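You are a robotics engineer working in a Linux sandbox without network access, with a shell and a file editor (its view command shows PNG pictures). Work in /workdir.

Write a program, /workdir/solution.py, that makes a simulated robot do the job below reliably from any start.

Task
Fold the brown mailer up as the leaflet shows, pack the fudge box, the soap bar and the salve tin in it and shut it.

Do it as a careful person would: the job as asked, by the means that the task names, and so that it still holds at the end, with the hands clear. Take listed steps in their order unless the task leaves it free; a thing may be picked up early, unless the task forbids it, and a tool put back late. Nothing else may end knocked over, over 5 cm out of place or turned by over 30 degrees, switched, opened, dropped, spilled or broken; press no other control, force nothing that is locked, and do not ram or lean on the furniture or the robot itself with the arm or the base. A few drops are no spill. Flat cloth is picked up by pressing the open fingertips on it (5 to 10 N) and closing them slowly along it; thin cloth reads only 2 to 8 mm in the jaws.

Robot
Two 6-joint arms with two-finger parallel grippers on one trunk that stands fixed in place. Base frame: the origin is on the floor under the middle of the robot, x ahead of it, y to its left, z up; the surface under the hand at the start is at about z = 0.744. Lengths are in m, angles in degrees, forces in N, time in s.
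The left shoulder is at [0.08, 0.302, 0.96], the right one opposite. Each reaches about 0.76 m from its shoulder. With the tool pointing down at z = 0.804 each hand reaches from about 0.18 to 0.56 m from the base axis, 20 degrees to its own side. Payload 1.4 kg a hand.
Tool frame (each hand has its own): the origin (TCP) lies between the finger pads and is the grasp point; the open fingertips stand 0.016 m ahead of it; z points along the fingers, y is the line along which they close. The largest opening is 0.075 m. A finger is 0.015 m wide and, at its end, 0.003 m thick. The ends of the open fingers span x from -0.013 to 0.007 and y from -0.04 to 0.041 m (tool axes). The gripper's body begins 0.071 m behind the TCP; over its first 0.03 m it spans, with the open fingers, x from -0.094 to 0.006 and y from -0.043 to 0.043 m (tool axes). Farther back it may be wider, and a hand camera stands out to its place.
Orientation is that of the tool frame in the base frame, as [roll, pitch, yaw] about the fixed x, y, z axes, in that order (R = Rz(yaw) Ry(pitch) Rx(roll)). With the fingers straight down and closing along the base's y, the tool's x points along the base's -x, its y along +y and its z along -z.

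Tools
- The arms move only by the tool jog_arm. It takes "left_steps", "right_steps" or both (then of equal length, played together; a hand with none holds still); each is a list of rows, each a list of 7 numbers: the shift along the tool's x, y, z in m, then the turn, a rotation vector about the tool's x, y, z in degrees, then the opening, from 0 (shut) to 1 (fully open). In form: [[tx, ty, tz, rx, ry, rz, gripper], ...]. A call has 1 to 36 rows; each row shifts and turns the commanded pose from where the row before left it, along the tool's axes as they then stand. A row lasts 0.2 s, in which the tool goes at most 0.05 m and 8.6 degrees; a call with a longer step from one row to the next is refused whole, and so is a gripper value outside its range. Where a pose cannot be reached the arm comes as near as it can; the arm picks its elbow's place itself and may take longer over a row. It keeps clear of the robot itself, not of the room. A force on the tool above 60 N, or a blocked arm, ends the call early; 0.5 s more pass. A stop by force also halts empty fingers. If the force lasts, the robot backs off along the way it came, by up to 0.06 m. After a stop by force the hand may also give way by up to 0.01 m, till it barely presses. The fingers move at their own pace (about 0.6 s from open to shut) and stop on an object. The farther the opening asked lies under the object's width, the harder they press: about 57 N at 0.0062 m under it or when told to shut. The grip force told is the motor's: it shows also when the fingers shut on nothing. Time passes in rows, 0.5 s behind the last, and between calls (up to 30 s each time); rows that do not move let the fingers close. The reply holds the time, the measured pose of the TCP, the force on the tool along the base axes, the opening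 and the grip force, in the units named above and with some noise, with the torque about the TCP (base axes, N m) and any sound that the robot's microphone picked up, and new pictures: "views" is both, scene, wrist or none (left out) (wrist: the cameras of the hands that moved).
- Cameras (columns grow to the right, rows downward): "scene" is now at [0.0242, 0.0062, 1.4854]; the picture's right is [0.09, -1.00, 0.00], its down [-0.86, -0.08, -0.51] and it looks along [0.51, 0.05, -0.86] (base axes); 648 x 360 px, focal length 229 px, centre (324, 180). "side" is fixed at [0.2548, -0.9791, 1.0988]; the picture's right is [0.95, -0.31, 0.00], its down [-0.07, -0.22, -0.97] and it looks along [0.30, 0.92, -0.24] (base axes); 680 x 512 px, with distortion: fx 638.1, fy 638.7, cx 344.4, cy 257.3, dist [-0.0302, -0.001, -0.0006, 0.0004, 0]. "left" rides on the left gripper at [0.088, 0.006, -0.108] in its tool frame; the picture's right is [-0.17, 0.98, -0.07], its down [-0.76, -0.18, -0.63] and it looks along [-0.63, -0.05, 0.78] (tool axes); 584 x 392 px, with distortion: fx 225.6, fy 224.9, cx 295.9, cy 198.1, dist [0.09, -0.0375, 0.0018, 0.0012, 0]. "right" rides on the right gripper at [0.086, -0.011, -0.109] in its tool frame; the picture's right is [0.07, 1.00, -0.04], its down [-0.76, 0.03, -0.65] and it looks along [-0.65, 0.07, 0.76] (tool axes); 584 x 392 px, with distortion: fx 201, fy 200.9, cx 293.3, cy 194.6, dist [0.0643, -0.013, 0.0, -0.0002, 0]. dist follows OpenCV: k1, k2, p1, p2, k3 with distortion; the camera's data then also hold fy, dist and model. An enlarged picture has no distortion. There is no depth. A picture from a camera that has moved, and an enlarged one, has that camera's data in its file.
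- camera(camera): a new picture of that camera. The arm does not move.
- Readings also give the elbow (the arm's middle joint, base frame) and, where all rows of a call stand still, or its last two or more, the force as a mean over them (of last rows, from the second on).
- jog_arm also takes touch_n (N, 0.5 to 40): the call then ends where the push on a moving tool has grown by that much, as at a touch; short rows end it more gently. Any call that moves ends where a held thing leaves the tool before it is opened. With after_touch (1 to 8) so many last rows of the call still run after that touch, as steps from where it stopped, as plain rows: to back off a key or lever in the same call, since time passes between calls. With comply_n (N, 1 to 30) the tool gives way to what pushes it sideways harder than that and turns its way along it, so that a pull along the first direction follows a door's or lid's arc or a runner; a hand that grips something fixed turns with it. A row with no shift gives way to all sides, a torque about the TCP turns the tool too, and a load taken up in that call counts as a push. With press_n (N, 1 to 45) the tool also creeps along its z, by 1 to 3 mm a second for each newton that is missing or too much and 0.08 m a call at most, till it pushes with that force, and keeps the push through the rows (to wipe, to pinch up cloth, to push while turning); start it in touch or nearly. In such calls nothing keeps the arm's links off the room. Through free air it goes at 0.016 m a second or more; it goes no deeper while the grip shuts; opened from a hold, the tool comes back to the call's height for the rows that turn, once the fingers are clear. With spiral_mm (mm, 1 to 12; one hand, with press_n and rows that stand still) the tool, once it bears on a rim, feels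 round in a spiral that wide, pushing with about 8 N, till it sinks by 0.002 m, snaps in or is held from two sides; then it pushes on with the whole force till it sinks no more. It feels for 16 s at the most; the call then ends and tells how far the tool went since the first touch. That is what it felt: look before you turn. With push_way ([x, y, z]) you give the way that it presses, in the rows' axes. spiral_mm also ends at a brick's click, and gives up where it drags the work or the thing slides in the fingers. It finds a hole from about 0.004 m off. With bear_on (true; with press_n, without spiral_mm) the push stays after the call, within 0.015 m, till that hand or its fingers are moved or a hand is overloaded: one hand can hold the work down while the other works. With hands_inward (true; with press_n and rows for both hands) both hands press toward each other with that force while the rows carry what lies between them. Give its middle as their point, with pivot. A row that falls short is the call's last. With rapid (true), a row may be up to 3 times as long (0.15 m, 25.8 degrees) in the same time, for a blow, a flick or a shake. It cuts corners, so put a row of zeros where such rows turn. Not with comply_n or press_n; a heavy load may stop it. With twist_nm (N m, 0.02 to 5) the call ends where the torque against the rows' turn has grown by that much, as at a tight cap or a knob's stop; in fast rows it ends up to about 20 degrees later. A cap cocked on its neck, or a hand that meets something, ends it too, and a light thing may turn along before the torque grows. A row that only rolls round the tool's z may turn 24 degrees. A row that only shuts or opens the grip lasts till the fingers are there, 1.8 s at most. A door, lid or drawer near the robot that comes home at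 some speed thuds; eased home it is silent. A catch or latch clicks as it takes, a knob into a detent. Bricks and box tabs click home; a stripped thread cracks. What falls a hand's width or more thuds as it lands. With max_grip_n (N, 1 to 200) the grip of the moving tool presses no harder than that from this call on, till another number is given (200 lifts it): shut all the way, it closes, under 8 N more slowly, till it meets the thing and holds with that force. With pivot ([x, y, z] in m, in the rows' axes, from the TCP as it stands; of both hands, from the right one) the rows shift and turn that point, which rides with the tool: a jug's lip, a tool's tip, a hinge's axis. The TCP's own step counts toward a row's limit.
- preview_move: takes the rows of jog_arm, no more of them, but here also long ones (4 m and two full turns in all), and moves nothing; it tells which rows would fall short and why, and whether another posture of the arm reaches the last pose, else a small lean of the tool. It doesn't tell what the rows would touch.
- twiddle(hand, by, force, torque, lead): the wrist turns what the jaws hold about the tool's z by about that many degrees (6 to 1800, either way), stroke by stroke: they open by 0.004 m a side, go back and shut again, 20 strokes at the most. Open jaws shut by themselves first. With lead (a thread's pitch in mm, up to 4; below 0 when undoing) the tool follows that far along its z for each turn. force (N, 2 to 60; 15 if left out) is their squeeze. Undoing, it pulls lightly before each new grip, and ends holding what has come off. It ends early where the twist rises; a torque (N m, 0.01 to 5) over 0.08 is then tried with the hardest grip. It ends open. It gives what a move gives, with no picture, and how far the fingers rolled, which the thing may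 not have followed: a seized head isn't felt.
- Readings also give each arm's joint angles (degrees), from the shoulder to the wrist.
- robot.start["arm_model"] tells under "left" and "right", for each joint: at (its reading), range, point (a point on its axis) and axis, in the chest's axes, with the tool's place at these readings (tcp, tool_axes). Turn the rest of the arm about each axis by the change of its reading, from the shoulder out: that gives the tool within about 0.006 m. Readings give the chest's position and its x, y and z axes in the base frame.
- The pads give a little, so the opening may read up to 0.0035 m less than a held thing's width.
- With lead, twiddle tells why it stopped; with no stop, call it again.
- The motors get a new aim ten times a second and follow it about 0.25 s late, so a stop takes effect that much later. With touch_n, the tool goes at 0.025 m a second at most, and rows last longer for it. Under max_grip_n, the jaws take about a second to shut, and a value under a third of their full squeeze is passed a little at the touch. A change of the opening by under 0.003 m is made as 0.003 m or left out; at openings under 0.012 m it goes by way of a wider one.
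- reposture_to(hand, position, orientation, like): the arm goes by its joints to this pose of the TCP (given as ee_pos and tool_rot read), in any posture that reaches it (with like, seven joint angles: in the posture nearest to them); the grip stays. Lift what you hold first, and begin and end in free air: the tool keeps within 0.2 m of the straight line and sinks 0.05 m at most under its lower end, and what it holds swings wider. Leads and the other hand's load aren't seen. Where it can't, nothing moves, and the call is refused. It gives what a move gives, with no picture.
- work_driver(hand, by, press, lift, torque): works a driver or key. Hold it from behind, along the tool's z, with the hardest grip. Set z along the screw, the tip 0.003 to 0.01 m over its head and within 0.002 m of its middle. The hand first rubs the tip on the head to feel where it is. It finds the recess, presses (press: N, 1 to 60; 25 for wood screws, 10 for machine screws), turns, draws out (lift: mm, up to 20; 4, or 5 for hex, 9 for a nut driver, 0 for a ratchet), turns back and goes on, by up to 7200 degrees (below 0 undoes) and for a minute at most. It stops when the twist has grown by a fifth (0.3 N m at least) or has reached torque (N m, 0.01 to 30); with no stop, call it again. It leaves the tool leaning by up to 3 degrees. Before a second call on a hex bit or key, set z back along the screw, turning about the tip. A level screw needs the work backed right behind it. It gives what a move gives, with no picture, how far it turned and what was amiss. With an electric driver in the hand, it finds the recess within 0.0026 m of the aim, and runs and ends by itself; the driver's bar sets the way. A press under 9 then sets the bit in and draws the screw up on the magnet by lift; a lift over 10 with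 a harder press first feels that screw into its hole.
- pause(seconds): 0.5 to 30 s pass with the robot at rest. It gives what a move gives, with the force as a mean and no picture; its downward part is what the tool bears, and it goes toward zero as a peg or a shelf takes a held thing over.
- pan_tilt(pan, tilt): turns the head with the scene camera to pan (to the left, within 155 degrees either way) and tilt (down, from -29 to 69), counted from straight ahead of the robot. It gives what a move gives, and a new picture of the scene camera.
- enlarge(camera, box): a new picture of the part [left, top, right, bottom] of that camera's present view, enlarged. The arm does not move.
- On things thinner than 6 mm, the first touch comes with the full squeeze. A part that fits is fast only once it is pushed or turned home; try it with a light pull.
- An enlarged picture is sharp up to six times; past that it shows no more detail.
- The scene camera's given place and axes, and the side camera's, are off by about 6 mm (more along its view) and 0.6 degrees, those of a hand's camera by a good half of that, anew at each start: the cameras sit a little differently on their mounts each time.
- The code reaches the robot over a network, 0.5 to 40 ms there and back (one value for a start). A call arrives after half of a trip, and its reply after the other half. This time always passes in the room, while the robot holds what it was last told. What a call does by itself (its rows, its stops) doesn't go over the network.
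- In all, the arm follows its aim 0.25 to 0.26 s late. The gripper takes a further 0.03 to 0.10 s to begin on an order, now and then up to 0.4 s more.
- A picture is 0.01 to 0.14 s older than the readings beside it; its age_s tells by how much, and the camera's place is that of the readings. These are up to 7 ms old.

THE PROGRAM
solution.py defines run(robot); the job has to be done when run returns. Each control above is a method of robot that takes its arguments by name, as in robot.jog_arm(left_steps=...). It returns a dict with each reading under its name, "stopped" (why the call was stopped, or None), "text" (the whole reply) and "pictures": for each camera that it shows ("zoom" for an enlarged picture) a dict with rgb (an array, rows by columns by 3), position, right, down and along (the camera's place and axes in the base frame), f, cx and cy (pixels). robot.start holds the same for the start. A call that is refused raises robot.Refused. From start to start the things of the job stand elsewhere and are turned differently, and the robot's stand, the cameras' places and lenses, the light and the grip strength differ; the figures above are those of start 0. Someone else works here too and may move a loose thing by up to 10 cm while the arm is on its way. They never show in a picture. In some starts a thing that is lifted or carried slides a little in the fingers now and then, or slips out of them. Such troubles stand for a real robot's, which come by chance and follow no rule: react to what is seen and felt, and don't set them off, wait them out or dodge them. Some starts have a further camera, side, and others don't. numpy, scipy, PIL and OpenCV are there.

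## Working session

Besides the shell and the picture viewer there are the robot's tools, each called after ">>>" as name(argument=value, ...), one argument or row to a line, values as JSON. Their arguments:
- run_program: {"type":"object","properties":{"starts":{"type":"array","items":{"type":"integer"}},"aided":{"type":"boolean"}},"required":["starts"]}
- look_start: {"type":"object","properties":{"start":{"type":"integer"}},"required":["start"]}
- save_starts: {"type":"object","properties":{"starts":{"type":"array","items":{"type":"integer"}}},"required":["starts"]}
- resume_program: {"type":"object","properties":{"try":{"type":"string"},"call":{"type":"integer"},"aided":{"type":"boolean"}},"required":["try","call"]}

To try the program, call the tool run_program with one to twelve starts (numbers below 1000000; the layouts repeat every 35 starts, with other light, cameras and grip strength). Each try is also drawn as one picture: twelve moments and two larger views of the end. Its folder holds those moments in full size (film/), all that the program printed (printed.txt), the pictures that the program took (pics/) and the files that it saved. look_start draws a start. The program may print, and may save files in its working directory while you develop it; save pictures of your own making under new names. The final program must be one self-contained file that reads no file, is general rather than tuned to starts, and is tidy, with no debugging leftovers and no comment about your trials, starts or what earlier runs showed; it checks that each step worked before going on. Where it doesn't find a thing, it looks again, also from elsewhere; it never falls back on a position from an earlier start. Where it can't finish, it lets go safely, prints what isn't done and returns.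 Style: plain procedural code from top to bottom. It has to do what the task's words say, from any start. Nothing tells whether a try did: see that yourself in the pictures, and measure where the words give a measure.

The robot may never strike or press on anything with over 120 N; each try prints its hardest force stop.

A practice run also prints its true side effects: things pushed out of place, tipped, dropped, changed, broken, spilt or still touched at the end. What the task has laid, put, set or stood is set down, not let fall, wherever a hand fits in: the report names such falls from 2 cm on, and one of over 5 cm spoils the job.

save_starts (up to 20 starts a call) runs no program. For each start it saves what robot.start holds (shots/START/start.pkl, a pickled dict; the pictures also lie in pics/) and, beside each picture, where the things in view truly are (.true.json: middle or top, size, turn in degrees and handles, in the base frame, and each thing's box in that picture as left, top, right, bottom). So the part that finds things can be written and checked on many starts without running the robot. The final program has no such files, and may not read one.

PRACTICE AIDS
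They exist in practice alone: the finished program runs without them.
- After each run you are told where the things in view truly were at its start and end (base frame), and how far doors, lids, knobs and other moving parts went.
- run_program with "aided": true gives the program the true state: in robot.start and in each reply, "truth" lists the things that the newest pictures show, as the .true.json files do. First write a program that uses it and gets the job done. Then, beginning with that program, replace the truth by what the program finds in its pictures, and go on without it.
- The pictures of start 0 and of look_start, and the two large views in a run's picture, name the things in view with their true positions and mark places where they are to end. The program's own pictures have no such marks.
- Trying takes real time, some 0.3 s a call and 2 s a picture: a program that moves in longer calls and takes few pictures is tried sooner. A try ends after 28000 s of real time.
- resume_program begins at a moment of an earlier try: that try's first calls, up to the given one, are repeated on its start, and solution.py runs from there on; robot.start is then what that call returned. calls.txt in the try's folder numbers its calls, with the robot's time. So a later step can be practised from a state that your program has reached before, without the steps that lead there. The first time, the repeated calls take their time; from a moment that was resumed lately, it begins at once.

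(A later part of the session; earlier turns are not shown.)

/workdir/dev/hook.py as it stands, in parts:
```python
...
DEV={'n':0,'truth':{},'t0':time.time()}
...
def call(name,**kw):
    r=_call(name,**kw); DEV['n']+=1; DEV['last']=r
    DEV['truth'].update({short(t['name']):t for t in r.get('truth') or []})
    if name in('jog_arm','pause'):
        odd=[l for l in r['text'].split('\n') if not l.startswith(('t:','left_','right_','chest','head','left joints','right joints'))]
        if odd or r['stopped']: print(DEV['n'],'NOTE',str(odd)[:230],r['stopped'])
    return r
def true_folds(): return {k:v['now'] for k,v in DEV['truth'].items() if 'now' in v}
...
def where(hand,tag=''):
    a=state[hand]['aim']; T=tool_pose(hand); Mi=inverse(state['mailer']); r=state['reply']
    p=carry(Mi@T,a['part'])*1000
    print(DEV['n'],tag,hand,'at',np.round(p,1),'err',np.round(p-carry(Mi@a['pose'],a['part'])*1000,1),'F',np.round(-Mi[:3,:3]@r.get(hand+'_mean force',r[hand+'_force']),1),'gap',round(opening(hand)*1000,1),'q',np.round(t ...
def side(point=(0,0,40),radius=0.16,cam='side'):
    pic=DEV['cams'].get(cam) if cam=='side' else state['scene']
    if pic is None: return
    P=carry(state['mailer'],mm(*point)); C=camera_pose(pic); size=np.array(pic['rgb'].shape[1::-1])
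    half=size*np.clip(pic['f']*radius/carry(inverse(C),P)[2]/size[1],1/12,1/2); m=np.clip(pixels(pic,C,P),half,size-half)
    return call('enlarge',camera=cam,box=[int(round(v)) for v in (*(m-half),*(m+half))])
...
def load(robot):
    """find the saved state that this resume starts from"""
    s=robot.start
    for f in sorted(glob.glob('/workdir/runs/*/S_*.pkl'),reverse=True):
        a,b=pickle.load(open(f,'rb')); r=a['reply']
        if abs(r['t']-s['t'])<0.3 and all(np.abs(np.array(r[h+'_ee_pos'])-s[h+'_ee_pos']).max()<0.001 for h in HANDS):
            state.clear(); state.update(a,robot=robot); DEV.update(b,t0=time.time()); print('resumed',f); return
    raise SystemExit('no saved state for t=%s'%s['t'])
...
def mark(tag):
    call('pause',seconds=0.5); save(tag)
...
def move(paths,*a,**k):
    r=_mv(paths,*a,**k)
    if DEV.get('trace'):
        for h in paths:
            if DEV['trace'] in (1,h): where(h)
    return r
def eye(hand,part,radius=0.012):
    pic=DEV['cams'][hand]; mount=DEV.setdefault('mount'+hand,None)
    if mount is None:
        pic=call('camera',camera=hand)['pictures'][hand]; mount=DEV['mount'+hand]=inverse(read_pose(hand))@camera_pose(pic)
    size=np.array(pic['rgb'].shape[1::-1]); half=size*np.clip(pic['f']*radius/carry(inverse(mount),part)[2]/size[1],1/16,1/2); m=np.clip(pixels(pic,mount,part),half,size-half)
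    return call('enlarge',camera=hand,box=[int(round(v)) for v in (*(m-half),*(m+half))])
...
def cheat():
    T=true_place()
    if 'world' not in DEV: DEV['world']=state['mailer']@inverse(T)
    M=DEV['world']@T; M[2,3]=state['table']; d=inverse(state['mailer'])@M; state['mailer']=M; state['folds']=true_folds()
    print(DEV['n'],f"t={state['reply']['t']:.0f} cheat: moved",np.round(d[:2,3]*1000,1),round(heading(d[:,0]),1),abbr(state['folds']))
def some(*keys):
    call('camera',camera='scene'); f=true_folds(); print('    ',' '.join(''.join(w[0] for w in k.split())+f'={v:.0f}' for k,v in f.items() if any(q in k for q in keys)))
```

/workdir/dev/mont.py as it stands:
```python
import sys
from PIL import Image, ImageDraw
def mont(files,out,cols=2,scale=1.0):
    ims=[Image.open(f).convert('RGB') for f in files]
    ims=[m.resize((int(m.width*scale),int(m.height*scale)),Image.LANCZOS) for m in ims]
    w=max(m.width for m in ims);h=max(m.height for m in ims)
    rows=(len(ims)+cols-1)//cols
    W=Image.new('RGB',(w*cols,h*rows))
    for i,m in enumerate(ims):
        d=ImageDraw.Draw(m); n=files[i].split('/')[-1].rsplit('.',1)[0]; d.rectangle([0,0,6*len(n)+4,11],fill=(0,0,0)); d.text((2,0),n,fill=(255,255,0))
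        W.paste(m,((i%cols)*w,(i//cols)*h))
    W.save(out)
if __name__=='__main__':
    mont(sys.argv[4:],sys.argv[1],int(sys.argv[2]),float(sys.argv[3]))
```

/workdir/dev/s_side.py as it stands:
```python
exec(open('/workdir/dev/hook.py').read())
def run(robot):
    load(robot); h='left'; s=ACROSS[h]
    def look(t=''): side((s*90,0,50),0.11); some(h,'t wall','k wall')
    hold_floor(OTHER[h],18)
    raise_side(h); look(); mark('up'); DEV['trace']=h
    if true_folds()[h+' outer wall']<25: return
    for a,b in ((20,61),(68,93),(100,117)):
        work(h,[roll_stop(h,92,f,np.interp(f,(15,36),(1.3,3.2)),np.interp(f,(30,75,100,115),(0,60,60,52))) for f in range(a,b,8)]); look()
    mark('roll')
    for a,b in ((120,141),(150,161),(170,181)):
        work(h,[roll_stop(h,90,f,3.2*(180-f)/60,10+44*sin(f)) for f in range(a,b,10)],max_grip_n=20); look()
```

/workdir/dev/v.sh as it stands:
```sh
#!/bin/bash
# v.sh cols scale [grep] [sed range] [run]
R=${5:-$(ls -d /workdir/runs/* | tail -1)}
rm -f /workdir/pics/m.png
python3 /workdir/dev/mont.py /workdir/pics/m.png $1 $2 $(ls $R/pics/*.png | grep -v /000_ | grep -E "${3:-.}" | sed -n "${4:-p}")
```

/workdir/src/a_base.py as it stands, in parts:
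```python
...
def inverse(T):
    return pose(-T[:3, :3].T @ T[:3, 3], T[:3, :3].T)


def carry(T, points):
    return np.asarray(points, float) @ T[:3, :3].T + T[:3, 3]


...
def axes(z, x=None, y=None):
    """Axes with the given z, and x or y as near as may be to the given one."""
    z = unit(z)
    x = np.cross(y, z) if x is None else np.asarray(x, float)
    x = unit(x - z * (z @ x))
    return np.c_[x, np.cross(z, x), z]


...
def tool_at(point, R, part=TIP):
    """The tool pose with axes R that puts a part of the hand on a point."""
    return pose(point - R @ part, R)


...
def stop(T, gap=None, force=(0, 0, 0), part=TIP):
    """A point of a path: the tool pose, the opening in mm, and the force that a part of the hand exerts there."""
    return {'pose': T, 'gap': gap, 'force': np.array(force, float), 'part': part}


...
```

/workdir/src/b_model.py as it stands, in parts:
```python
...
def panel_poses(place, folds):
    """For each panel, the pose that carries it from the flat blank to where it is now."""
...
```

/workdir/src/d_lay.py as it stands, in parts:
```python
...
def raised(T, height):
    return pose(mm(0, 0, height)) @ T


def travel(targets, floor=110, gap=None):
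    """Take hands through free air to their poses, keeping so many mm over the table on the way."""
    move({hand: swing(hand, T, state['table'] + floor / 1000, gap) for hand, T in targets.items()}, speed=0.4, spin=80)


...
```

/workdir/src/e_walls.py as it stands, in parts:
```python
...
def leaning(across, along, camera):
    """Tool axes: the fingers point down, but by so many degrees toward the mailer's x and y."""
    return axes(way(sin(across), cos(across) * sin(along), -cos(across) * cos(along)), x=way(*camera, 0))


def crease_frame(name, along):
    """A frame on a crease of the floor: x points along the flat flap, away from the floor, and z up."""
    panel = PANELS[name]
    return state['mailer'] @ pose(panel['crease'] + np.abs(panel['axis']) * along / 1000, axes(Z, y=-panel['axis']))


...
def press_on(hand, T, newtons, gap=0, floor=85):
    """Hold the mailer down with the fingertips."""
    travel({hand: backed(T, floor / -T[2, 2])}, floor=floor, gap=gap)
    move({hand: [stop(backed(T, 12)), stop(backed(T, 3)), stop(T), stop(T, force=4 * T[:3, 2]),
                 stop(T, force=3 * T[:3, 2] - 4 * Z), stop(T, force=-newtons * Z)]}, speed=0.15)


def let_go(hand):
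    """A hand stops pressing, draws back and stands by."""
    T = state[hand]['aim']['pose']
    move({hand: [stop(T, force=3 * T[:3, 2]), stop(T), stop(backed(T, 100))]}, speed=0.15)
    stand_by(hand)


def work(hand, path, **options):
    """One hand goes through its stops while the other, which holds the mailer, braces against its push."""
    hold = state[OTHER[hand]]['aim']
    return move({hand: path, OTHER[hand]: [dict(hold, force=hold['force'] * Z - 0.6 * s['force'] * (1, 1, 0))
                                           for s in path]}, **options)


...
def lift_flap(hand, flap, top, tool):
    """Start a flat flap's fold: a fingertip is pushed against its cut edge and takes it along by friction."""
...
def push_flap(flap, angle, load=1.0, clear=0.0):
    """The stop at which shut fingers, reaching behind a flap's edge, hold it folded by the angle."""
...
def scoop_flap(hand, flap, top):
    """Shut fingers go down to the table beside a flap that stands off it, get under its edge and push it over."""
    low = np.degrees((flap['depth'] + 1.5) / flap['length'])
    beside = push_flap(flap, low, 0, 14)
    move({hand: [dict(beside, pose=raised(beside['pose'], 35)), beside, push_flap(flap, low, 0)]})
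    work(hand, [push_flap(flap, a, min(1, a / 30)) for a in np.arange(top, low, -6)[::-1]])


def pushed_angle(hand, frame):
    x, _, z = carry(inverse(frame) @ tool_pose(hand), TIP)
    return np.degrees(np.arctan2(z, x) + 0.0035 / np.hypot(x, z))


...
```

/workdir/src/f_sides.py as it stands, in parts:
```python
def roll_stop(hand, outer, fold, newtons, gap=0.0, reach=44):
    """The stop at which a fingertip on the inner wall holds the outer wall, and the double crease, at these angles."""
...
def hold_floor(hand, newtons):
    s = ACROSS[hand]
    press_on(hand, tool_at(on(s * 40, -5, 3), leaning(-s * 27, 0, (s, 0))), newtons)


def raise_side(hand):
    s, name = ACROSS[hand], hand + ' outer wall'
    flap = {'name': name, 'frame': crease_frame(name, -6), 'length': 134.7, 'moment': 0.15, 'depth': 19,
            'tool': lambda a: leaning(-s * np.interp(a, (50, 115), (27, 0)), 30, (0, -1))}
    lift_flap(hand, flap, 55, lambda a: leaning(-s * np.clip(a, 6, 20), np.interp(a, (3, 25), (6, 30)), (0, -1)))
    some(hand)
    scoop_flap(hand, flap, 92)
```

>>> resume_program(
  try="035_start8",
  call=98,
  aided=true,
)

```text
start 8: the program ran to its end; ended at 164 s after 25 calls; force stops 0; side effects: farm box is still touched; picture: runs/045_start8/film.png
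truly, at the start (base frame, m): brown mailer middle [0.368, 0.042, 0.74], turned 1.0 degrees; fudge box middle [0.269, 0.498, 0.75], turned 164.0 degrees; brown mailer inside top [0.368, 0.046, 0.742], turned 1.0 degrees; soap bar middle [0.511, 0.309, 0.749], turned 45.0 degrees; salve tin middle [0.492, -0.259, 0.748], turned 139.0 degrees; brown mailer left front ear middle [0.248, -0.05, 0.74], turned to -0.0 degrees (shut 90.0, open 0.0); brown mailer left outer wall middle [0.237, 0.04, 0.74], turned to -0.0 degrees (shut 90.0, open 0.0); brown mailer front wall middle [0.369, -0.049, 0.74], turned to 0.0 degrees (shut 90.0, open 0.0); brown mailer left wall top middle [0.201, 0.039, 0.74], turned to -0.0 degrees (shut 90.0, open 0.0); brown mailer left inner wall middle [0.166, 0.038, 0.74], turned to -0.0 degrees (shut 90.0, open 0.0); brown mailer left back ear middle [0.245, 0.13, 0.74], turned to 0.0 degrees (shut 90.0, open 0.0); brown mailer lid middle [0.364, 0.223, 0.74], turned to -0.0 degrees (shut 90.0, open 0.0); brown mailer back wall middle [0.366, 0.134, 0.74], turned to -0.0 degrees (shut 90.0, open 0.0); brown mailer left lid wing middle [0.253, 0.222, 0.74], turned to 0.0 degrees (shut 90.0, open 0.0); brown mailer tuck flap middle [0.363, 0.31, 0.74], turned to -0.0 degrees (shut 90.0, open 0.0); brown mailer right front ear middle [0.491, -0.046, 0.74], turned to -0.0 degrees (shut 90.0, open 0.0)
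truly, at the end (base frame, m): brown mailer middle [0.38, -0.034, 0.74], turned -31.0 degrees; fudge box middle [0.269, 0.498, 0.75], turned 164.0 degrees; brown mailer inside top [0.382, -0.031, 0.742], turned -31.0 degrees; soap bar middle [0.525, 0.309, 0.749], turned 51.0 degrees; salve tin middle [0.492, -0.259, 0.748], turned 139.0 degrees; brown mailer front wall middle [0.347, -0.087, 0.773], turned to 84.9 degrees (shut 90.0, open 0.0); brown mailer back wall middle [0.427, 0.044, 0.74], turned to 0.0 degrees (shut 90.0, open 0.0); brown mailer right front ear middle [0.448, -0.154, 0.771], turned to -10.4 degrees (shut 90.0, open 0.0); brown mailer left back ear middle [0.323, 0.106, 0.74], turned to 0.1 degrees (shut 90.0, open 0.0); brown mailer right back ear middle [0.53, -0.02, 0.74], turned to 0.0 degrees (shut 90.0, open 0.0); brown mailer left outer wall middle [0.268, 0.034, 0.74], turned to -0.0 degrees (shut 90.0, open 0.0); brown mailer lid middle [0.474, 0.121, 0.74], turned to -0.0 degrees (shut 90.0, open 0.0); brown mailer right outer wall middle [0.491, -0.102, 0.74], turned to 0.0 degrees (shut 90.0, open 0.0); brown mailer left front ear middle [0.242, -0.028, 0.771], turned to -10.4 degrees (shut 90.0, open 0.0); brown mailer left wall top middle [0.237, 0.053, 0.74], turned to 0.0 degrees (shut 90.0, open 0.0); brown mailer right wall top middle [0.522, -0.121, 0.74], turned to -0.0 degrees (shut 90.0, open 0.0)
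truly, parts that move: brown mailer left front ear turns from 90 (shut) to 0 (open) degrees: -0 at the start, -28.1 to -0 on the way, -10.4 at the end; brown mailer left outer wall turns from 90 (shut) to 0 (open) degrees: -0 at the start, -0 to -0 on the way, -0 at the end; brown mailer front wall turns from 90 (shut) to 0 (open) degrees: 0 at the start, 0 to 147.3 on the way, 84.9 at the end; brown mailer left wall top turns from 90 (shut) to 0 (open) degrees: -0 at the start, -0 to -0 on the way, 0 at the end; brown mailer left inner wall turns from 90 (shut) to 0 (open) degrees: -0 at the start, -0 to -0 on the way, 0 at the end; brown mailer left back ear turns from 90 (shut) to 0 (open) degrees: 0 at the start, 0 to 0.1 on the way, 0.1 at the end; brown mailer lid turns from 90 (shut) to 0 (open) degrees: -0 at the start, -0 to -0 on the way, -0 at the end; brown mailer back wall turns from 90 (shut) to 0 (open) degrees: -0 at the start, -0 to -0 on the way, 0 at the end
resumed /workdir/runs/035_start8/S_front.pkl
99 t=134 cheat: moved [ 0. -0.] 0.0 fw=76
104 150 pushed 142 right at [ 27.9 -22.1  33.9] err [-2.1 -6.2  5.8] F [ 0.7  6.1 -8.3] gap 0.0 q [ 29.  34. 109.  26.  82.  60.]
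     lfe=-8 fw=139 rfe=-8
     lfe=-1 fw=79 rfe=-1
109 156 pushed 145 right at [ 28.1 -20.3  32. ] err [-1.9 -6.9  8.5] F [  0.1   5.9 -10.8] gap 0.0 q [ 29.  35. 108.  26.  82.  60.]
     lfe=-14 fw=142 rfe=-14
     lfe=-1 fw=81 rfe=-1
114 162 pushed 148 right at [ 28.5 -19.1  30.3] err [-1.5 -7.8 11.7] F [  0.6   6.7 -13.4] gap 0.0 q [ 29.  35. 108.  26.  82.  60.]
     lfe=-19 fw=144 rfe=-19
     lfe=-6 fw=83 rfe=-6
119 168 pushed 152 right at [ 29.1 -16.3  28. ] err [-0.9 -6.5 14.5] F [  0.7   7.3 -14.8] gap 0.0 q [ 29.  36. 108.  25.  82.  61.]
     lfe=-28 fw=147 rfe=-28
     lfe=-10 fw=85 rfe=-10
```

```bash
cd /workdir && cat > solution.py <<'EOF'
exec(open('/workdir/dev/hook.py').read())
def run(robot):
    load(robot); cheat(); h='right'
    press_on('left',tool_at(on(0,30,3),leaning(0,-45,(-1,0))),22,floor=90)
    flap={'name':'front wall','frame':crease_frame('front wall',30),'length':64.6,'moment':0.22,'depth':14,'tool':lambda a:leaning(0,np.interp(a,(90,150),(30,15)),(-1,0))}
    travel({h:raised(push_flap(flap,60,0,10)['pose'],40)},floor=85,gap=0)
    work(h,[push_flap(flap,60,0,10)])
    for top,ld,w in ((136,1.3,0),(136,1.3,0),(136,1.3,0),(136,1.3,20),(136,1.3,30),(150,5,0),(155,6,0),(160,7,0)):
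        work(h,[push_flap(flap,a,np.interp(a,(80,132,top),(0,1,ld))) for a in range(top,65,-8)][::-1],wait=0.4)
        if w: call('pause',seconds=w)
        where(h,f'{top} {w}s pushed {pushed_angle(h,flap["frame"]):.0f}'); some('front wall','left front')
        work(h,[push_flap(flap,a,0) for a in range(top-5,65,-12)]); some('front wall','left front')
    print(time.time()-DEV['t0'])
    call('pause',seconds=30); some('front wall','left front'); call('pause',seconds=30); some('front wall','left front')
    print(time.time()-DEV['t0'])
EOF
```

```text
(no output)
```

>>> resume_program(
  try="035_start8",
  call=98,
  aided=true,
)

```text
start 8: the program ran to its end; ended at 297 s after 43 calls; force stops 0; side effects: farm box is still touched; picture: runs/046_start8/film.png
truly, at the start (base frame, m): brown mailer middle [0.368, 0.042, 0.74], turned 1.0 degrees; fudge box middle [0.269, 0.498, 0.75], turned 164.0 degrees; brown mailer inside top [0.368, 0.046, 0.742], turned 1.0 degrees; soap bar middle [0.511, 0.309, 0.749], turned 45.0 degrees; salve tin middle [0.492, -0.259, 0.748], turned 139.0 degrees; brown mailer left front ear middle [0.248, -0.05, 0.74], turned to -0.0 degrees (shut 90.0, open 0.0); brown mailer left outer wall middle [0.237, 0.04, 0.74], turned to -0.0 degrees (shut 90.0, open 0.0); brown mailer front wall middle [0.369, -0.049, 0.74], turned to 0.0 degrees (shut 90.0, open 0.0); brown mailer left wall top middle [0.201, 0.039, 0.74], turned to -0.0 degrees (shut 90.0, open 0.0); brown mailer left inner wall middle [0.166, 0.038, 0.74], turned to -0.0 degrees (shut 90.0, open 0.0); brown mailer left back ear middle [0.245, 0.13, 0.74], turned to 0.0 degrees (shut 90.0, open 0.0); brown mailer lid middle [0.364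, 0.223, 0.74], turned to -0.0 degrees (shut 90.0, open 0.0); brown mailer back wall middle [0.366, 0.134, 0.74], turned to -0.0 degrees (shut 90.0, open 0.0); brown mailer left lid wing middle [0.253, 0.222, 0.74], turned to 0.0 degrees (shut 90.0, open 0.0); brown mailer tuck flap middle [0.363, 0.31, 0.74], turned to -0.0 degrees (shut 90.0, open 0.0); brown mailer right front ear middle [0.491, -0.046, 0.74], turned to -0.0 degrees (shut 90.0, open 0.0)
truly, at the end (base frame, m): brown mailer middle [0.38, -0.034, 0.74], turned -31.0 degrees; fudge box middle [0.269, 0.498, 0.75], turned 164.0 degrees; brown mailer inside top [0.382, -0.031, 0.742], turned -31.0 degrees; soap bar middle [0.525, 0.309, 0.749], turned 51.0 degrees; salve tin middle [0.492, -0.259, 0.748], turned 139.0 degrees; brown mailer front wall middle [0.35, -0.083, 0.773], turned to 93.7 degrees (shut 90.0, open 0.0); brown mailer back wall middle [0.427, 0.044, 0.74], turned to 0.0 degrees (shut 90.0, open 0.0); brown mailer right front ear middle [0.439, -0.157, 0.773], turned to -41.4 degrees (shut 90.0, open 0.0); brown mailer left back ear middle [0.323, 0.106, 0.74], turned to 0.1 degrees (shut 90.0, open 0.0); brown mailer right back ear middle [0.53, -0.02, 0.74], turned to 0.0 degrees (shut 90.0, open 0.0); brown mailer left outer wall middle [0.268, 0.034, 0.74], turned to -0.0 degrees (shut 90.0, open 0.0); brown mailer lid middle [0.474, 0.121, 0.74], turned to -0.0 degrees (shut 90.0, open 0.0); brown mailer right outer wall middle [0.491, -0.102, 0.74], turned to 0.0 degrees (shut 90.0, open 0.0); brown mailer left front ear middle [0.243, -0.038, 0.773], turned to -41.4 degrees (shut 90.0, open 0.0); brown mailer left wall top middle [0.237, 0.053, 0.74], turned to 0.0 degrees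 (shut 90.0, open 0.0); brown mailer right wall top middle [0.522, -0.121, 0.74], turned to -0.0 degrees (shut 90.0, open 0.0)
truly, parts that move: brown mailer left front ear turns from 90 (shut) to 0 (open) degrees: -0 at the start, -78.9 to -0 on the way, -41.4 at the end; brown mailer left outer wall turns from 90 (shut) to 0 (open) degrees: -0 at the start, -0 to -0 on the way, -0 at the end; brown mailer front wall turns from 90 (shut) to 0 (open) degrees: 0 at the start, 0 to 162 on the way, 93.7 at the end; brown mailer left wall top turns from 90 (shut) to 0 (open) degrees: -0 at the start, -0 to -0 on the way, 0 at the end; brown mailer left inner wall turns from 90 (shut) to 0 (open) degrees: -0 at the start, -0 to -0 on the way, 0 at the end; brown mailer left back ear turns from 90 (shut) to 0 (open) degrees: 0 at the start, 0 to 0.1 on the way, 0.1 at the end; brown mailer lid turns from 90 (shut) to 0 (open) degrees: -0 at the start, -0 to -0 on the way, -0 at the end; brown mailer back wall turns from 90 (shut) to 0 (open) degrees: -0 at the start, -0 to -0 on the way, 0 at the end
resumed /workdir/runs/035_start8/S_front.pkl
99 t=134 cheat: moved [ 0. -0.] 0.0 fw=76
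104 136 0s pushed 138 right at [ 28.  -23.3  36.8] err [-2.   0.3 -0.9] F [ 1.9  6.4 -4.4] gap 0.0 q [ 27.  31. 114.  19.  80.  60.]
     lfe=-3 fw=136
     lfe=-1 fw=77
108 136 0s pushed 138 right at [ 28.6 -23.3  37.2] err [-1.4  0.4 -0.5] F [ 1.9  6.3 -4. ] gap 0.0 q [ 27.  31. 114.  19.  80.  60.]
     lfe=-3 fw=136
     lfe=-1 fw=78
112 136 0s pushed 138 right at [ 28.5 -23.3  37.4] err [-1.5  0.4 -0.3] F [ 1.2  6.2 -3.5] gap 0.0 q [ 28.  31. 114.  20.  80.  60.]
     lfe=-3 fw=136
     lfe=-1 fw=78
117 136 20s pushed 138 right at [ 28.1 -23.   37.3] err [-1.9  0.7 -0.4] F [ 0.8  4.8 -3.7] gap 0.0 q [ 28.  31. 115.  19.  80.  60.]
     lfe=-3 fw=136
     lfe=-1 fw=79
122 136 30s pushed 138 right at [ 28.5 -22.7  37.8] err [-1.5  0.9  0.1] F [ 0.6  4.6 -3.5] gap 0.0 q [ 27.  31. 114.  19.  80.  60.]
     lfe=-3 fw=136
     lfe=-1 fw=79
126 150 0s pushed 154 right at [ 28.9 -15.5  25.7] err [-1.1  0.5 -2.4] F [  1.6  12.8 -18. ] gap 0.0 q [ 29.  35. 109.  23.  82.  61.]
     lfe=-37 fw=150
     lfe=-20 fw=84
130 155 0s pushed 166 right at [ 29.2 -10.4  17.2] err [-0.8  3.3 -7.1] F [  0.4   9.  -18.9] gap 0.0 q [ 30.  37. 108.  22.  83.  61.]
     lfe=-77 fw=161
     lfe=-37 fw=90
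134 160 0s pushed 169 right at [30.7 -8.9 15.3] err [ 0.7  3.  -4.9] F [  0.4  10.2 -27.8] gap 0.0 q [ 29.  37. 108.  21.  83.  61.]
     lfe=-79 fw=162
     lfe=-41 fw=94
155.23060035705566
     lfe=-41 fw=94
     lfe=-41 fw=94
234.42948150634766
```

```bash
cd /workdir
python3 - <<'EOF'
s=open('src/f_sides.py').read()
a=s.index('def raise_side')
s=s[:a]+'''def raise_side(hand):
    s, name = ACROSS[hand], hand + ' outer wall'
    lift_flap(hand, {'frame': crease_frame(hand + ' wall top', -6), 'length': 69.7, 'moment': 0.15}, 55,
              lambda a: leaning(-s * np.clip(a, 6, 25), np.interp(a, (3, 45), (4, 20)), (0, -1)))
    some(hand)
    flap = {'name': name, 'frame': crease_frame(name, -6), 'length': 134.7, 'moment': 0.15, 'depth': 19,
            'tool': lambda a: leaning(-s * np.interp(a, (50, 115), (27, 0)), 30, (0, -1))}
    scoop_flap(hand, flap, 85)
    some(hand)
    work(hand, [push_flap(flap, a, 0) for a in range(75, 24, -10)])


def hold_ears(hand, newtons):
    """Two fingertips come down on the top edges of a side's ears and draw the front and the back wall upright."""
    def tips(folds, depths):
        poses = panel_poses(state['mailer'], folds)
        return np.array([carry(poses[f'{hand} {end} ear'],
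                               mm(ACROSS[hand] * x, ALONG[end] * np.interp(x, (95.3, 125, 150), (121.7, 119.5, 106)), 1.5))
                         for end, x in zip(ALONG, depths)])

    def at(share, force):
        front, back = tips({**state['folds'], **{end + ' wall': (1 - share) * state['folds'][end + ' wall'] + share * 91
                                                 for end in ALONG}}, depths)
        R = axes(-Z, x=ACROSS[hand] * np.cross(back - front, Z))
        return stop(tool_at((front + back) / 2, R), 1000 * np.linalg.norm(back - front) - 2.5, -force * Z)

    trials = np.arange(110, 146.0)
    apart = np.abs([carry(inverse(state['mailer']), tips(state['folds'], (x, x)))[:, 1] for x in trials])
    depths = trials[np.abs(apart - 0.038).argmin(0)]
    first = at(0, 0)
    travel({hand: raised(first['pose'], 35)}, floor=95, gap=first['gap'])
    move({hand: [stop(raised(first['pose'], 10)), first, at(0, 3)] + [at(u, 3 + 3 * u) for u in np.linspace(0.15, 1, 7)]
          + [at(1, newtons)]}, speed=0.08)
'''
open('src/f_sides.py','w').write(s)
EOF
cat > solution.py <<'EOF'
exec(open('/workdir/dev/hook.py').read())
def run(robot):
    load(robot); h='left'; s=ACROSS[h]; o=OTHER[h]
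    def look(t=''): side((s*30,0,50),0.13); some(h,'t wall','k wall')
    hold_floor(o,18)
    raise_side(h); let_go(o); cheat(); mark('up')
    hold_ears(o,10); where(o); look(); some(o); side((-s*100,0,50),0.08,'scene'); mark('held'); DEV['trace']=h
    if true_folds()[h+' outer wall']<20 or true_folds()['back wall']<80: return
    work(h,[roll_stop(h,a,np.interp(a,(35,90),(5,25)),np.interp(a,(35,90),(0,1.5))) for a in range(28,93,8)]); look()
    for a,b in ((28,93),(100,117)):
        work(h,[roll_stop(h,92,f,np.interp(f,(15,45),(1.3,3.2)),np.interp(f,(30,75,100,115),(0,60,60,52))) for f in range(a,b,8)]); look()
    mark('roll')
    for a,b in ((120,141),(150,161),(170,181)):
        work(h,[roll_stop(h,90,f,3.2*(180-f)/60,10+44*sin(f)) for f in range(a,b,10)],max_grip_n=20); look()
EOF
cp solution.py dev/s_side.py
```

```text
(no output)
```

>>> resume_program(
  try="039_start8",
  call=180,
  aided=true,
)

```text
start 8: the program ran to its end; ended at 290 s after 23 calls; force stops 0; side effects: none; picture: runs/047_start8/film.png
truly, at the start (base frame, m): brown mailer middle [0.368, 0.042, 0.74], turned 1.0 degrees; fudge box middle [0.269, 0.498, 0.75], turned 164.0 degrees; brown mailer inside top [0.368, 0.046, 0.742], turned 1.0 degrees; soap bar middle [0.511, 0.309, 0.749], turned 45.0 degrees; salve tin middle [0.492, -0.259, 0.748], turned 139.0 degrees; brown mailer left front ear middle [0.248, -0.05, 0.74], turned to -0.0 degrees (shut 90.0, open 0.0); brown mailer left outer wall middle [0.237, 0.04, 0.74], turned to -0.0 degrees (shut 90.0, open 0.0); brown mailer front wall middle [0.369, -0.049, 0.74], turned to 0.0 degrees (shut 90.0, open 0.0); brown mailer left wall top middle [0.201, 0.039, 0.74], turned to -0.0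 degrees (shut 90.0, open 0.0); brown mailer left inner wall middle [0.166, 0.038, 0.74], turned to -0.0 degrees (shut 90.0, open 0.0); brown mailer left back ear middle [0.245, 0.13, 0.74], turned to 0.0 degrees (shut 90.0, open 0.0); brown mailer lid middle [0.364, 0.223, 0.74], turned to -0.0 degrees (shut 90.0, open 0.0); brown mailer back wall middle [0.366, 0.134, 0.74], turned to -0.0 degrees (shut 90.0, open 0.0); brown mailer left lid wing middle [0.253, 0.222, 0.74], turned to 0.0 degrees (shut 90.0, open 0.0); brown mailer tuck flap middle [0.363, 0.31, 0.74], turned to -0.0 degrees (shut 90.0, open 0.0); brown mailer right front ear middle [0.491, -0.046, 0.74], turned to -0.0 degrees (shut 90.0, open 0.0)
truly, at the end (base frame, m): brown mailer middle [0.395, -0.009, 0.74], turned -92.0 degrees; fudge box middle [0.269, 0.498, 0.75], turned 164.0 degrees; brown mailer inside top [0.399, -0.009, 0.742], turned -92.0 degrees; soap bar middle [0.525, 0.309, 0.749], turned 51.0 degrees; salve tin middle [0.489, -0.267, 0.748], turned 142.0 degrees; brown mailer left inner wall middle [0.401, 0.17, 0.802], turned to 19.3 degrees (shut 90.0, open 0.0); brown mailer right outer wall middle [0.39, -0.14, 0.741], turned to 0.2 degrees (shut 90.0, open 0.0); brown mailer right front ear middle [0.348, -0.115, 0.776], turned to 62.0 degrees (shut 90.0, open 0.0); brown mailer right back ear middle [0.442, -0.119, 0.778], turned to 61.6 degrees (shut 90.0, open 0.0); brown mailer right wall top middle [0.389, -0.176, 0.741], turned to -0.2 degrees (shut 90.0, open 0.0); brown mailer left wall top middle [0.401, 0.149, 0.774], turned to 5.5 degrees (shut 90.0, open 0.0); brown mailer right inner wall middle [0.388, -0.211, 0.741], turned to 0.1 degrees (shut 90.0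, open 0.0); brown mailer left outer wall middle [0.399, 0.117, 0.756], turned to 29.0 degrees (shut 90.0, open 0.0); brown mailer left front ear middle [0.356, 0.097, 0.776], turned to 68.3 degrees (shut 90.0, open 0.0); brown mailer right lid wing middle [0.487, -0.124, 0.856], turned to 0.1 degrees (shut 90.0, open 0.0); brown mailer left back ear middle [0.449, 0.094, 0.779], turned to 67.3 degrees (shut 90.0, open 0.0)
truly, parts that move: brown mailer left front ear turns from 90 (shut) to 0 (open) degrees: -0 at the start, -0 to 78.2 on the way, 68.3 at the end; brown mailer left outer wall turns from 90 (shut) to 0 (open) degrees: -0 at the start, -0 to 66.9 on the way, 29 at the end; brown mailer front wall turns from 90 (shut) to 0 (open) degrees: 0 at the start, 0 to 69.5 on the way, 65.6 at the end; brown mailer left wall top turns from 90 (shut) to 0 (open) degrees: -0 at the start, -0 to 17.2 on the way, 5.5 at the end; brown mailer left inner wall turns from 90 (shut) to 0 (open) degrees: -0 at the start, -0 to 44.7 on the way, 19.3 at the end; brown mailer left back ear turns from 90 (shut) to 0 (open) degrees: 0 at the start, 0 to 77 on the way, 67.3 at the end; brown mailer lid turns from 90 (shut) to 0 (open) degrees: -0 at the start, -0 to 16.4 on the way, 16.4 at the end; brown mailer back wall turns from 90 (shut) to 0 (open) degrees: -0 at the start, -0 to 66.6 on the way, 62.2 at the end
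resumed /workdir/runs/039_start8/S_earsleft.pkl
     lfe=68 low=0 lwt=5 liw=19 lbe=67 lw=0
     lfe=78 low=67 lwt=12 liw=33 lbe=77 lw=0
195 t=282 cheat: moved [0.2 0.1] -0.1 lfe=68 low=29 fw=66 lwt=6 liw=19 lbe=67 l=16 bw=62 t=1 rfe=71 rbe=66
SAVED up at call 196 t=283 real=32
198  right at [115.6  -8.4  30.1] err [  2.1  -8.7 -20.6] F [ 0.9 -0.2 -0.9] gap 22.8 q [ 34.  40.  97.  45.  89. -47.]
     lfe=68 low=29 fw=66 lwt=6 liw=19 lbe=67 bw=62 lw=0 rwt=-0
     rfe=62 rbe=62 rw=0 row=0 rwt=-0 riw=0
SAVED held at call 203 t=290 real=39
```

```bash
cd /workdir && dev/v.sh 3 0.7 zoom
```

```text
(no output)
```

View /workdir/pics/m.png

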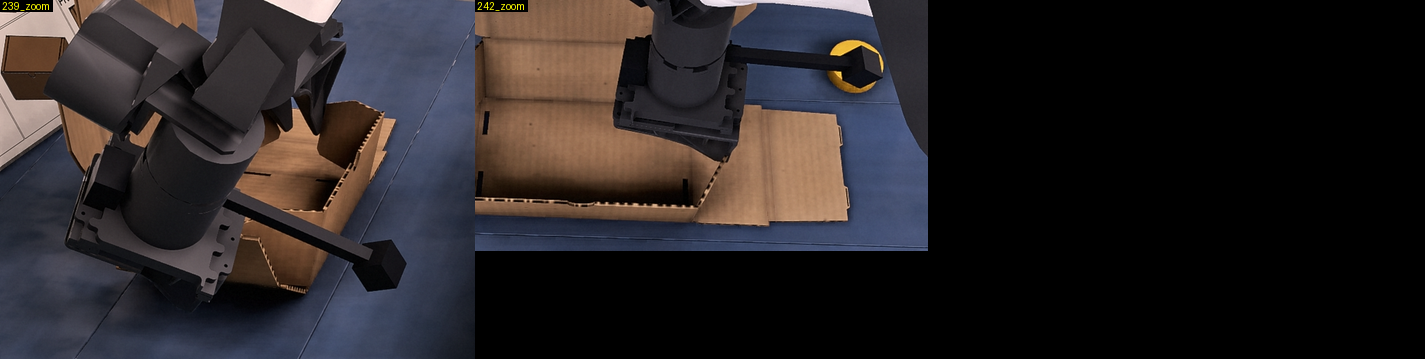

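```bash
cd /workdir && cat > solution.py <<'EOF'
exec(open('/workdir/dev/hook.py').read())
_m=move
def move(paths,**k):
    p=paths.get('right',[])
    if len(p)==11 and k.get('speed')==0.08:
        for s in p[:8]:
            _m({'right':[s]},**k); where('right'); eye('right',mm(0,0,25),0.04); some('right front','right back','t wall','k wall')
        raise SystemExit
    return _m(paths,**k)
def run(robot):
    load(robot)
    try: hold_ears('right',10)
    except SystemExit: pass
EOF
```

```text
(no output)
```

>>> resume_program(
  try="047_start8",
  call=196,
  aided=true,
)

```text
start 8: the program ran to its end; ended at 294 s after 26 calls; force stops 0; side effects: none; picture: runs/048_start8/film.png
truly, at the start (base frame, m): brown mailer middle [0.368, 0.042, 0.74], turned 1.0 degrees; fudge box middle [0.269, 0.498, 0.75], turned 164.0 degrees; brown mailer inside top [0.368, 0.046, 0.742], turned 1.0 degrees; soap bar middle [0.511, 0.309, 0.749], turned 45.0 degrees; salve tin middle [0.492, -0.259, 0.748], turned 139.0 degrees; brown mailer left front ear middle [0.248, -0.05, 0.74], turned to -0.0 degrees (shut 90.0, open 0.0); brown mailer left outer wall middle [0.237, 0.04, 0.74], turned to -0.0 degrees (shut 90.0, open 0.0); brown mailer front wall middle [0.369, -0.049, 0.74], turned to 0.0 degrees (shut 90.0, open 0.0); brown mailer left wall top middle [0.201, 0.039, 0.74], turned to -0.0 degrees (shut 90.0, open 0.0); brown mailer left inner wall middle [0.166, 0.038, 0.74], turned to -0.0 degrees (shut 90.0, open 0.0); brown mailer left back ear middle [0.245, 0.13, 0.74], turned to 0.0 degrees (shut 90.0, open 0.0); brown mailer lid middle [0.364, 0.223, 0.74], turned to -0.0 degrees (shut 90.0, open 0.0); brown mailer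 back wall middle [0.366, 0.134, 0.74], turned to -0.0 degrees (shut 90.0, open 0.0); brown mailer left lid wing middle [0.253, 0.222, 0.74], turned to 0.0 degrees (shut 90.0, open 0.0); brown mailer tuck flap middle [0.363, 0.31, 0.74], turned to -0.0 degrees (shut 90.0, open 0.0); brown mailer right front ear middle [0.491, -0.046, 0.74], turned to -0.0 degrees (shut 90.0, open 0.0)
truly, at the end (base frame, m): brown mailer middle [0.397, -0.01, 0.74], turned -92.0 degrees; fudge box middle [0.269, 0.498, 0.75], turned 164.0 degrees; brown mailer inside top [0.401, -0.01, 0.742], turned -92.0 degrees; soap bar middle [0.525, 0.309, 0.749], turned 51.0 degrees; salve tin middle [0.489, -0.267, 0.748], turned 142.0 degrees; brown mailer left inner wall middle [0.402, 0.174, 0.796], turned to 19.2 degrees (shut 90.0, open 0.0); brown mailer right front ear middle [0.349, -0.117, 0.776], turned to 59.1 degrees (shut 90.0, open 0.0); brown mailer right back ear middle [0.445, -0.12, 0.778], turned to 57.2 degrees (shut 90.0, open 0.0); brown mailer right outer wall middle [0.393, -0.141, 0.741], turned to 0.2 degrees (shut 90.0, open 0.0); brown mailer left wall top middle [0.401, 0.15, 0.77], turned to 5.4 degrees (shut 90.0, open 0.0); brown mailer right wall top middle [0.392, -0.176, 0.741], turned to -0.2 degrees (shut 90.0, open 0.0); brown mailer left outer wall middle [0.4, 0.118, 0.754], turned to 25.4 degrees (shut 90.0, open 0.0); brown mailer right inner wall middle [0.391, -0.212, 0.741], turned to 0.1 degrees (shut 90.0, open 0.0); brown mailer right lid wing middle [0.488, -0.124, 0.857], turned to 0.1 degrees (shut 90.0, open 0.0); brown mailer left front ear middle [0.357, 0.097, 0.776], turned to 67.5 degrees (shut 90.0, open 0.0); brown mailer left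 back ear middle [0.45, 0.094, 0.779], turned to 67.3 degrees (shut 90.0, open 0.0)
truly, parts that move: brown mailer left front ear turns from 90 (shut) to 0 (open) degrees: -0 at the start, -0 to 78.2 on the way, 67.5 at the end; brown mailer left outer wall turns from 90 (shut) to 0 (open) degrees: -0 at the start, -0 to 66.9 on the way, 25.4 at the end; brown mailer front wall turns from 90 (shut) to 0 (open) degrees: 0 at the start, 0 to 69.5 on the way, 65.6 at the end; brown mailer left wall top turns from 90 (shut) to 0 (open) degrees: -0 at the start, -0 to 17.2 on the way, 5.4 at the end; brown mailer left inner wall turns from 90 (shut) to 0 (open) degrees: -0 at the start, -0 to 44.7 on the way, 19.2 at the end; brown mailer left back ear turns from 90 (shut) to 0 (open) degrees: 0 at the start, 0 to 77 on the way, 67.3 at the end; brown mailer lid turns from 90 (shut) to 0 (open) degrees: -0 at the start, -0 to 16.4 on the way, 16.4 at the end; brown mailer back wall turns from 90 (shut) to 0 (open) degrees: -0 at the start, -0 to 66.6 on the way, 62.2 at the end
resumed /workdir/runs/047_start8/S_up.pkl
198  right at [111.1  -0.6  75.9] err [-2.4 -2.7 -0.5] F [ 1.  -0.9 -0.6] gap 74.7 q [ 35.  35.  93.  52.  89. -53.]
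     fw=66 lwt=6 bw=62 rfe=71 rbe=66 rwt=-0
202  right at [112.1  -1.3  66.9] err [-1.4 -3.4  0.5] F [-1.2 -1.  -1.6] gap 74.7 q [ 35.  36.  94.  51.  90. -53.]
     fw=66 lwt=6 bw=62 rfe=71 rbe=65 rwt=-0
205  right at [114.1  -1.4  65.6] err [ 0.6 -3.4 -0.9] F [-0.2 -0.6 -3.2] gap 74.7 q [ 34.  36.  95.  51.  90. -54.]
     fw=66 lwt=6 bw=62 rfe=66 rbe=62 rwt=-0
208  right at [115.9  -0.7  63.8] err [ 2.4 -2.5 -1.1] F [-0.3 -0.9 -4.1] gap 68.8 q [ 34.  36.  95.  50.  90. -53.]
     fw=66 lwt=6 bw=62 rfe=64 rbe=58 rwt=-0
211  right at [115.4   1.   61.9] err [ 1.9 -0.5 -1.3] F [-0.1 -0.7 -3.6] gap 59.6 q [ 34.  36.  95.  50.  90. -53.]
     fw=66 lwt=6 bw=62 rfe=64 rbe=58 rwt=-0
214  right at [115.5   1.7  58.4] err [ 1.9  0.5 -2.8] F [-0.9 -0.3 -3. ] gap 51.5 q [ 34.  37.  95.  49.  90. -52.]
     fw=66 lwt=6 bw=62 rfe=62 rbe=58 rwt=-0
217  right at [116.    1.4  55.4] err [ 2.5  0.4 -3.5] F [-0.5 -0.5 -3.7] gap 44.4 q [ 34.  37.  95.  48.  90. -52.]
     fw=66 lwt=6 bw=62 rfe=60 rbe=57 rwt=-0
220  right at [116.3  -4.1  45.1] err [  2.8  -4.9 -11.3] F [ 0.5 -0.6 -0.7] gap 36.3 q [ 34.  38.  96.  48.  89. -50.]
     fw=66 lwt=5 bw=62 rfe=59 rbe=57 rwt=-0
```

```bash
cd /workdir && dev/v.sh 3 0.8 zoom 1,6p
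```

```text
(no output)
```

View /workdir/pics/m.png

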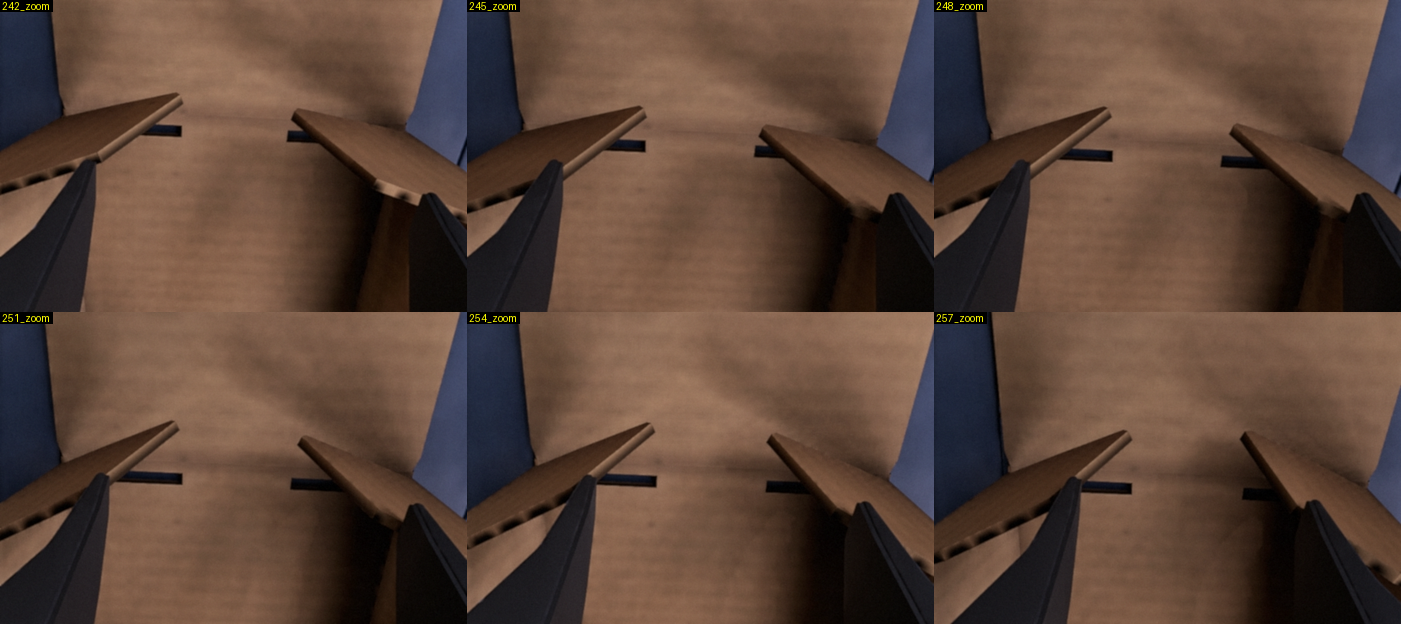

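```bash
cd /workdir && python3 - <<'EOF'
s=open('src/f_sides.py').read()
a=s.index('    def at(share, force)'); b=s.index('    trials =')
s=s[:a]+'''    def at(share, force):
        shut = {name: 91 if 'wall' in name else 95 for end in ALONG for name in (end + ' wall', f'{hand} {end} ear')}
        front, back = tips({name: (1 - share) * state['folds'][name] + share * shut[name] for name in shut}, depths)
        R = axes(-Z, x=ACROSS[hand] * np.cross(back - front, Z))
        return stop(tool_at((front + back) / 2, R), 1000 * np.linalg.norm(back - front) - 2.5,
                    way(-ACROSS[hand] * min(0.35 * force, 3.2 - share), 0, -force))

'''+s[b:]
s=s.replace("[stop(raised(first['pose'], 10)), first, at(0, 3)] + [at(u, 3 + 3 * u) for u in np.linspace(0.15, 1, 7)]","[stop(raised(first['pose'], 10)), first, at(0, 4), at(0, 10)] + [at(u, 10) for u in np.linspace(0.15, 1, 6)]")
open('src/f_sides.py','w').write(s)
EOF
cat > solution.py <<'EOF'
exec(open('/workdir/dev/hook.py').read())
_m=move
def move(paths,**k):
    p=paths.get('right',[])
    if len(p)==11 and k.get('speed')==0.08:
        _m({'right':p[:2]},**k)
        for s in p[2:10]:
            _m({'right':[s]},**k); where('right'); eye('right',mm(0,0,25),0.04); some('right front','right back','t wall','k wall')
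        raise SystemExit
    return _m(paths,**k)
def run(robot):
    load(robot)
    try: hold_ears('right',10)
    except SystemExit: pass
EOF
```

```text
(no output)
```

>>> resume_program(
  try="047_start8",
  call=196,
  aided=true,
)

```text
start 8: the program ran to its end; ended at 296 s after 27 calls; force stops 0; side effects: none; picture: runs/049_start8/film.png
truly, at the start (base frame, m): brown mailer middle [0.368, 0.042, 0.74], turned 1.0 degrees; fudge box middle [0.269, 0.498, 0.75], turned 164.0 degrees; brown mailer inside top [0.368, 0.046, 0.742], turned 1.0 degrees; soap bar middle [0.511, 0.309, 0.749], turned 45.0 degrees; salve tin middle [0.492, -0.259, 0.748], turned 139.0 degrees; brown mailer left front ear middle [0.248, -0.05, 0.74], turned to -0.0 degrees (shut 90.0, open 0.0); brown mailer left outer wall middle [0.237, 0.04, 0.74], turned to -0.0 degrees (shut 90.0, open 0.0); brown mailer front wall middle [0.369, -0.049, 0.74], turned to 0.0 degrees (shut 90.0, open 0.0); brown mailer left wall top middle [0.201, 0.039, 0.74], turned to -0.0 degrees (shut 90.0, open 0.0); brown mailer left inner wall middle [0.166, 0.038, 0.74], turned to -0.0 degrees (shut 90.0, open 0.0); brown mailer left back ear middle [0.245, 0.13, 0.74], turned to 0.0 degrees (shut 90.0, open 0.0); brown mailer lid middle [0.364, 0.223, 0.74], turned to -0.0 degrees (shut 90.0, open 0.0); brown mailer back wall middle [0.366, 0.134, 0.74], turned to -0.0 degrees (shut 90.0, open 0.0); brown mailer left lid wing middle [0.253, 0.222, 0.74], turned to 0.0 degrees (shut 90.0, open 0.0); brown mailer tuck flap middle [0.363, 0.31, 0.74], turned to -0.0 degrees (shut 90.0, open 0.0); brown mailer right front ear middle [0.491, -0.046, 0.74], turned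 to -0.0 degrees (shut 90.0, open 0.0)
truly, at the end (base frame, m): brown mailer middle [0.399, -0.012, 0.74], turned -90.0 degrees; fudge box middle [0.269, 0.498, 0.75], turned 164.0 degrees; brown mailer inside top [0.403, -0.012, 0.742], turned -90.0 degrees; soap bar middle [0.525, 0.309, 0.749], turned 51.0 degrees; salve tin middle [0.489, -0.267, 0.748], turned 142.0 degrees; brown mailer left inner wall middle [0.398, 0.176, 0.79], turned to 19.2 degrees (shut 90.0, open 0.0); brown mailer right front ear middle [0.357, -0.115, 0.776], turned to 70.8 degrees (shut 90.0, open 0.0); brown mailer right back ear middle [0.446, -0.117, 0.778], turned to 65.9 degrees (shut 90.0, open 0.0); brown mailer right outer wall middle [0.399, -0.143, 0.741], turned to 0.3 degrees (shut 90.0, open 0.0); brown mailer left wall top middle [0.398, 0.151, 0.766], turned to 5.3 degrees (shut 90.0, open 0.0); brown mailer right wall top middle [0.399, -0.178, 0.741], turned to -0.2 degrees (shut 90.0, open 0.0); brown mailer left outer wall middle [0.398, 0.117, 0.752], turned to 21.2 degrees (shut 90.0, open 0.0); brown mailer front wall middle [0.332, -0.012, 0.772], turned to 76.9 degrees (shut 90.0, open 0.0); brown mailer back wall middle [0.468, -0.011, 0.771], turned to 70.9 degrees (shut 90.0, open 0.0); brown mailer left front ear middle [0.356, 0.093, 0.776], turned to 68.3 degrees (shut 90.0, open 0.0); brown mailer right inner wall middle [0.399, -0.214, 0.741], turned to 0.1 degrees (shut 90.0, open 0.0)
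truly, parts that move: brown mailer left front ear turns from 90 (shut) to 0 (open) degrees: -0 at the start, -0 to 68.3 on the way, 68.3 at the end; brown mailer left outer wall turns from 90 (shut) to 0 (open) degrees: -0 at the start, -0 to 29.3 on the way, 21.2 at the end; brown mailer front wall turns from 90 (shut) to 0 (open) degrees: 0 at the start, 0 to 77.8 on the way, 76.9 at the end; brown mailer left wall top turns from 90 (shut) to 0 (open) degrees: -0 at the start, -0 to 6.6 on the way, 5.3 at the end; brown mailer left inner wall turns from 90 (shut) to 0 (open) degrees: -0 at the start, -0 to 21.2 on the way, 19.2 at the end; brown mailer left back ear turns from 90 (shut) to 0 (open) degrees: 0 at the start, 0 to 67.3 on the way, 67.3 at the end; brown mailer lid turns from 90 (shut) to 0 (open) degrees: -0 at the start, -0 to -0 on the way, -0 at the end; brown mailer back wall turns from 90 (shut) to 0 (open) degrees: -0 at the start, -0 to 87.4 on the way, 70.9 at the end
resumed /workdir/runs/047_start8/S_up.pkl
199  right at [110.   -1.8  65.9] err [-3.5 -3.9 -0.5] F [-1.4  0.5 -7.2] gap 74.7 q [ 35.  36.  95.  50.  89. -53.]
     fw=66 lwt=6 bw=62 rfe=71 rbe=65 rwt=-0
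203  right at [109.1  -2.   65. ] err [-4.4 -4.  -1.4] F [ -3.3  -1.1 -12.8] gap 74.5 q [ 35.  36.  95.  50.  89. -53.]
     fw=66 lwt=6 bw=62 rfe=70 rbe=65 rwt=-0
206  right at [108.   -2.5  64.1] err [-2.3 -4.1 -1.3] F [ -2.7   1.1 -11.2] gap 66.2 q [ 35.  36.  95.  50.  89. -53.]
     fw=66 lwt=6 bw=62 rfe=72 rbe=66 rwt=-0
209  right at [104.9  -2.3  62.1] err [-1.6 -3.4 -1.4] F [-3.9  1.7 -9.7] gap 53.8 q [ 35.  37.  94.  50.  89. -52.]
     fw=66 lwt=6 bw=62 rfe=75 rbe=70 rwt=-0
212  right at [99.3 -1.9 60.7] err [-3.4 -2.4 -0.3] F [ -2.9   2.2 -10.5] gap 42.6 q [ 36.  37.  93.  50.  89. -52.]
     fw=66 lwt=6 bw=62 rfe=80 rbe=77 rwt=-0
215  right at [95.6 -0.6 58.5] err [-3.2 -0.7  0.5] F [ -2.3   1.1 -10.4] gap 32.2 q [ 37.  38.  93.  49.  90. -51.]
     fw=78 lwt=6 bw=62 rfe=80 rbe=81 rwt=-0
218  right at [86.5 -8.  50.1] err [-8.4 -7.8 -4.3] F [-1.6  1.6 -8.4] gap 23.9 q [ 37.  39.  93.  49.  88. -52.]
     fw=77 lwt=7 bw=87 rfe=71 rbe=92 rwt=-0
221  right at [79.8 -8.2 25.7] err [-11.2  -7.7 -25. ] F [ 1.6 -2.2  0.4] gap 16.1 q [ 38.  42.  93.  46.  87. -54.]
     fw=77 lwt=5 bw=71 rfe=71 rbe=66 rwt=-0
```

```bash
cd /workdir && dev/v.sh 4 0.55 zoom
```

```text
(no output)
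```

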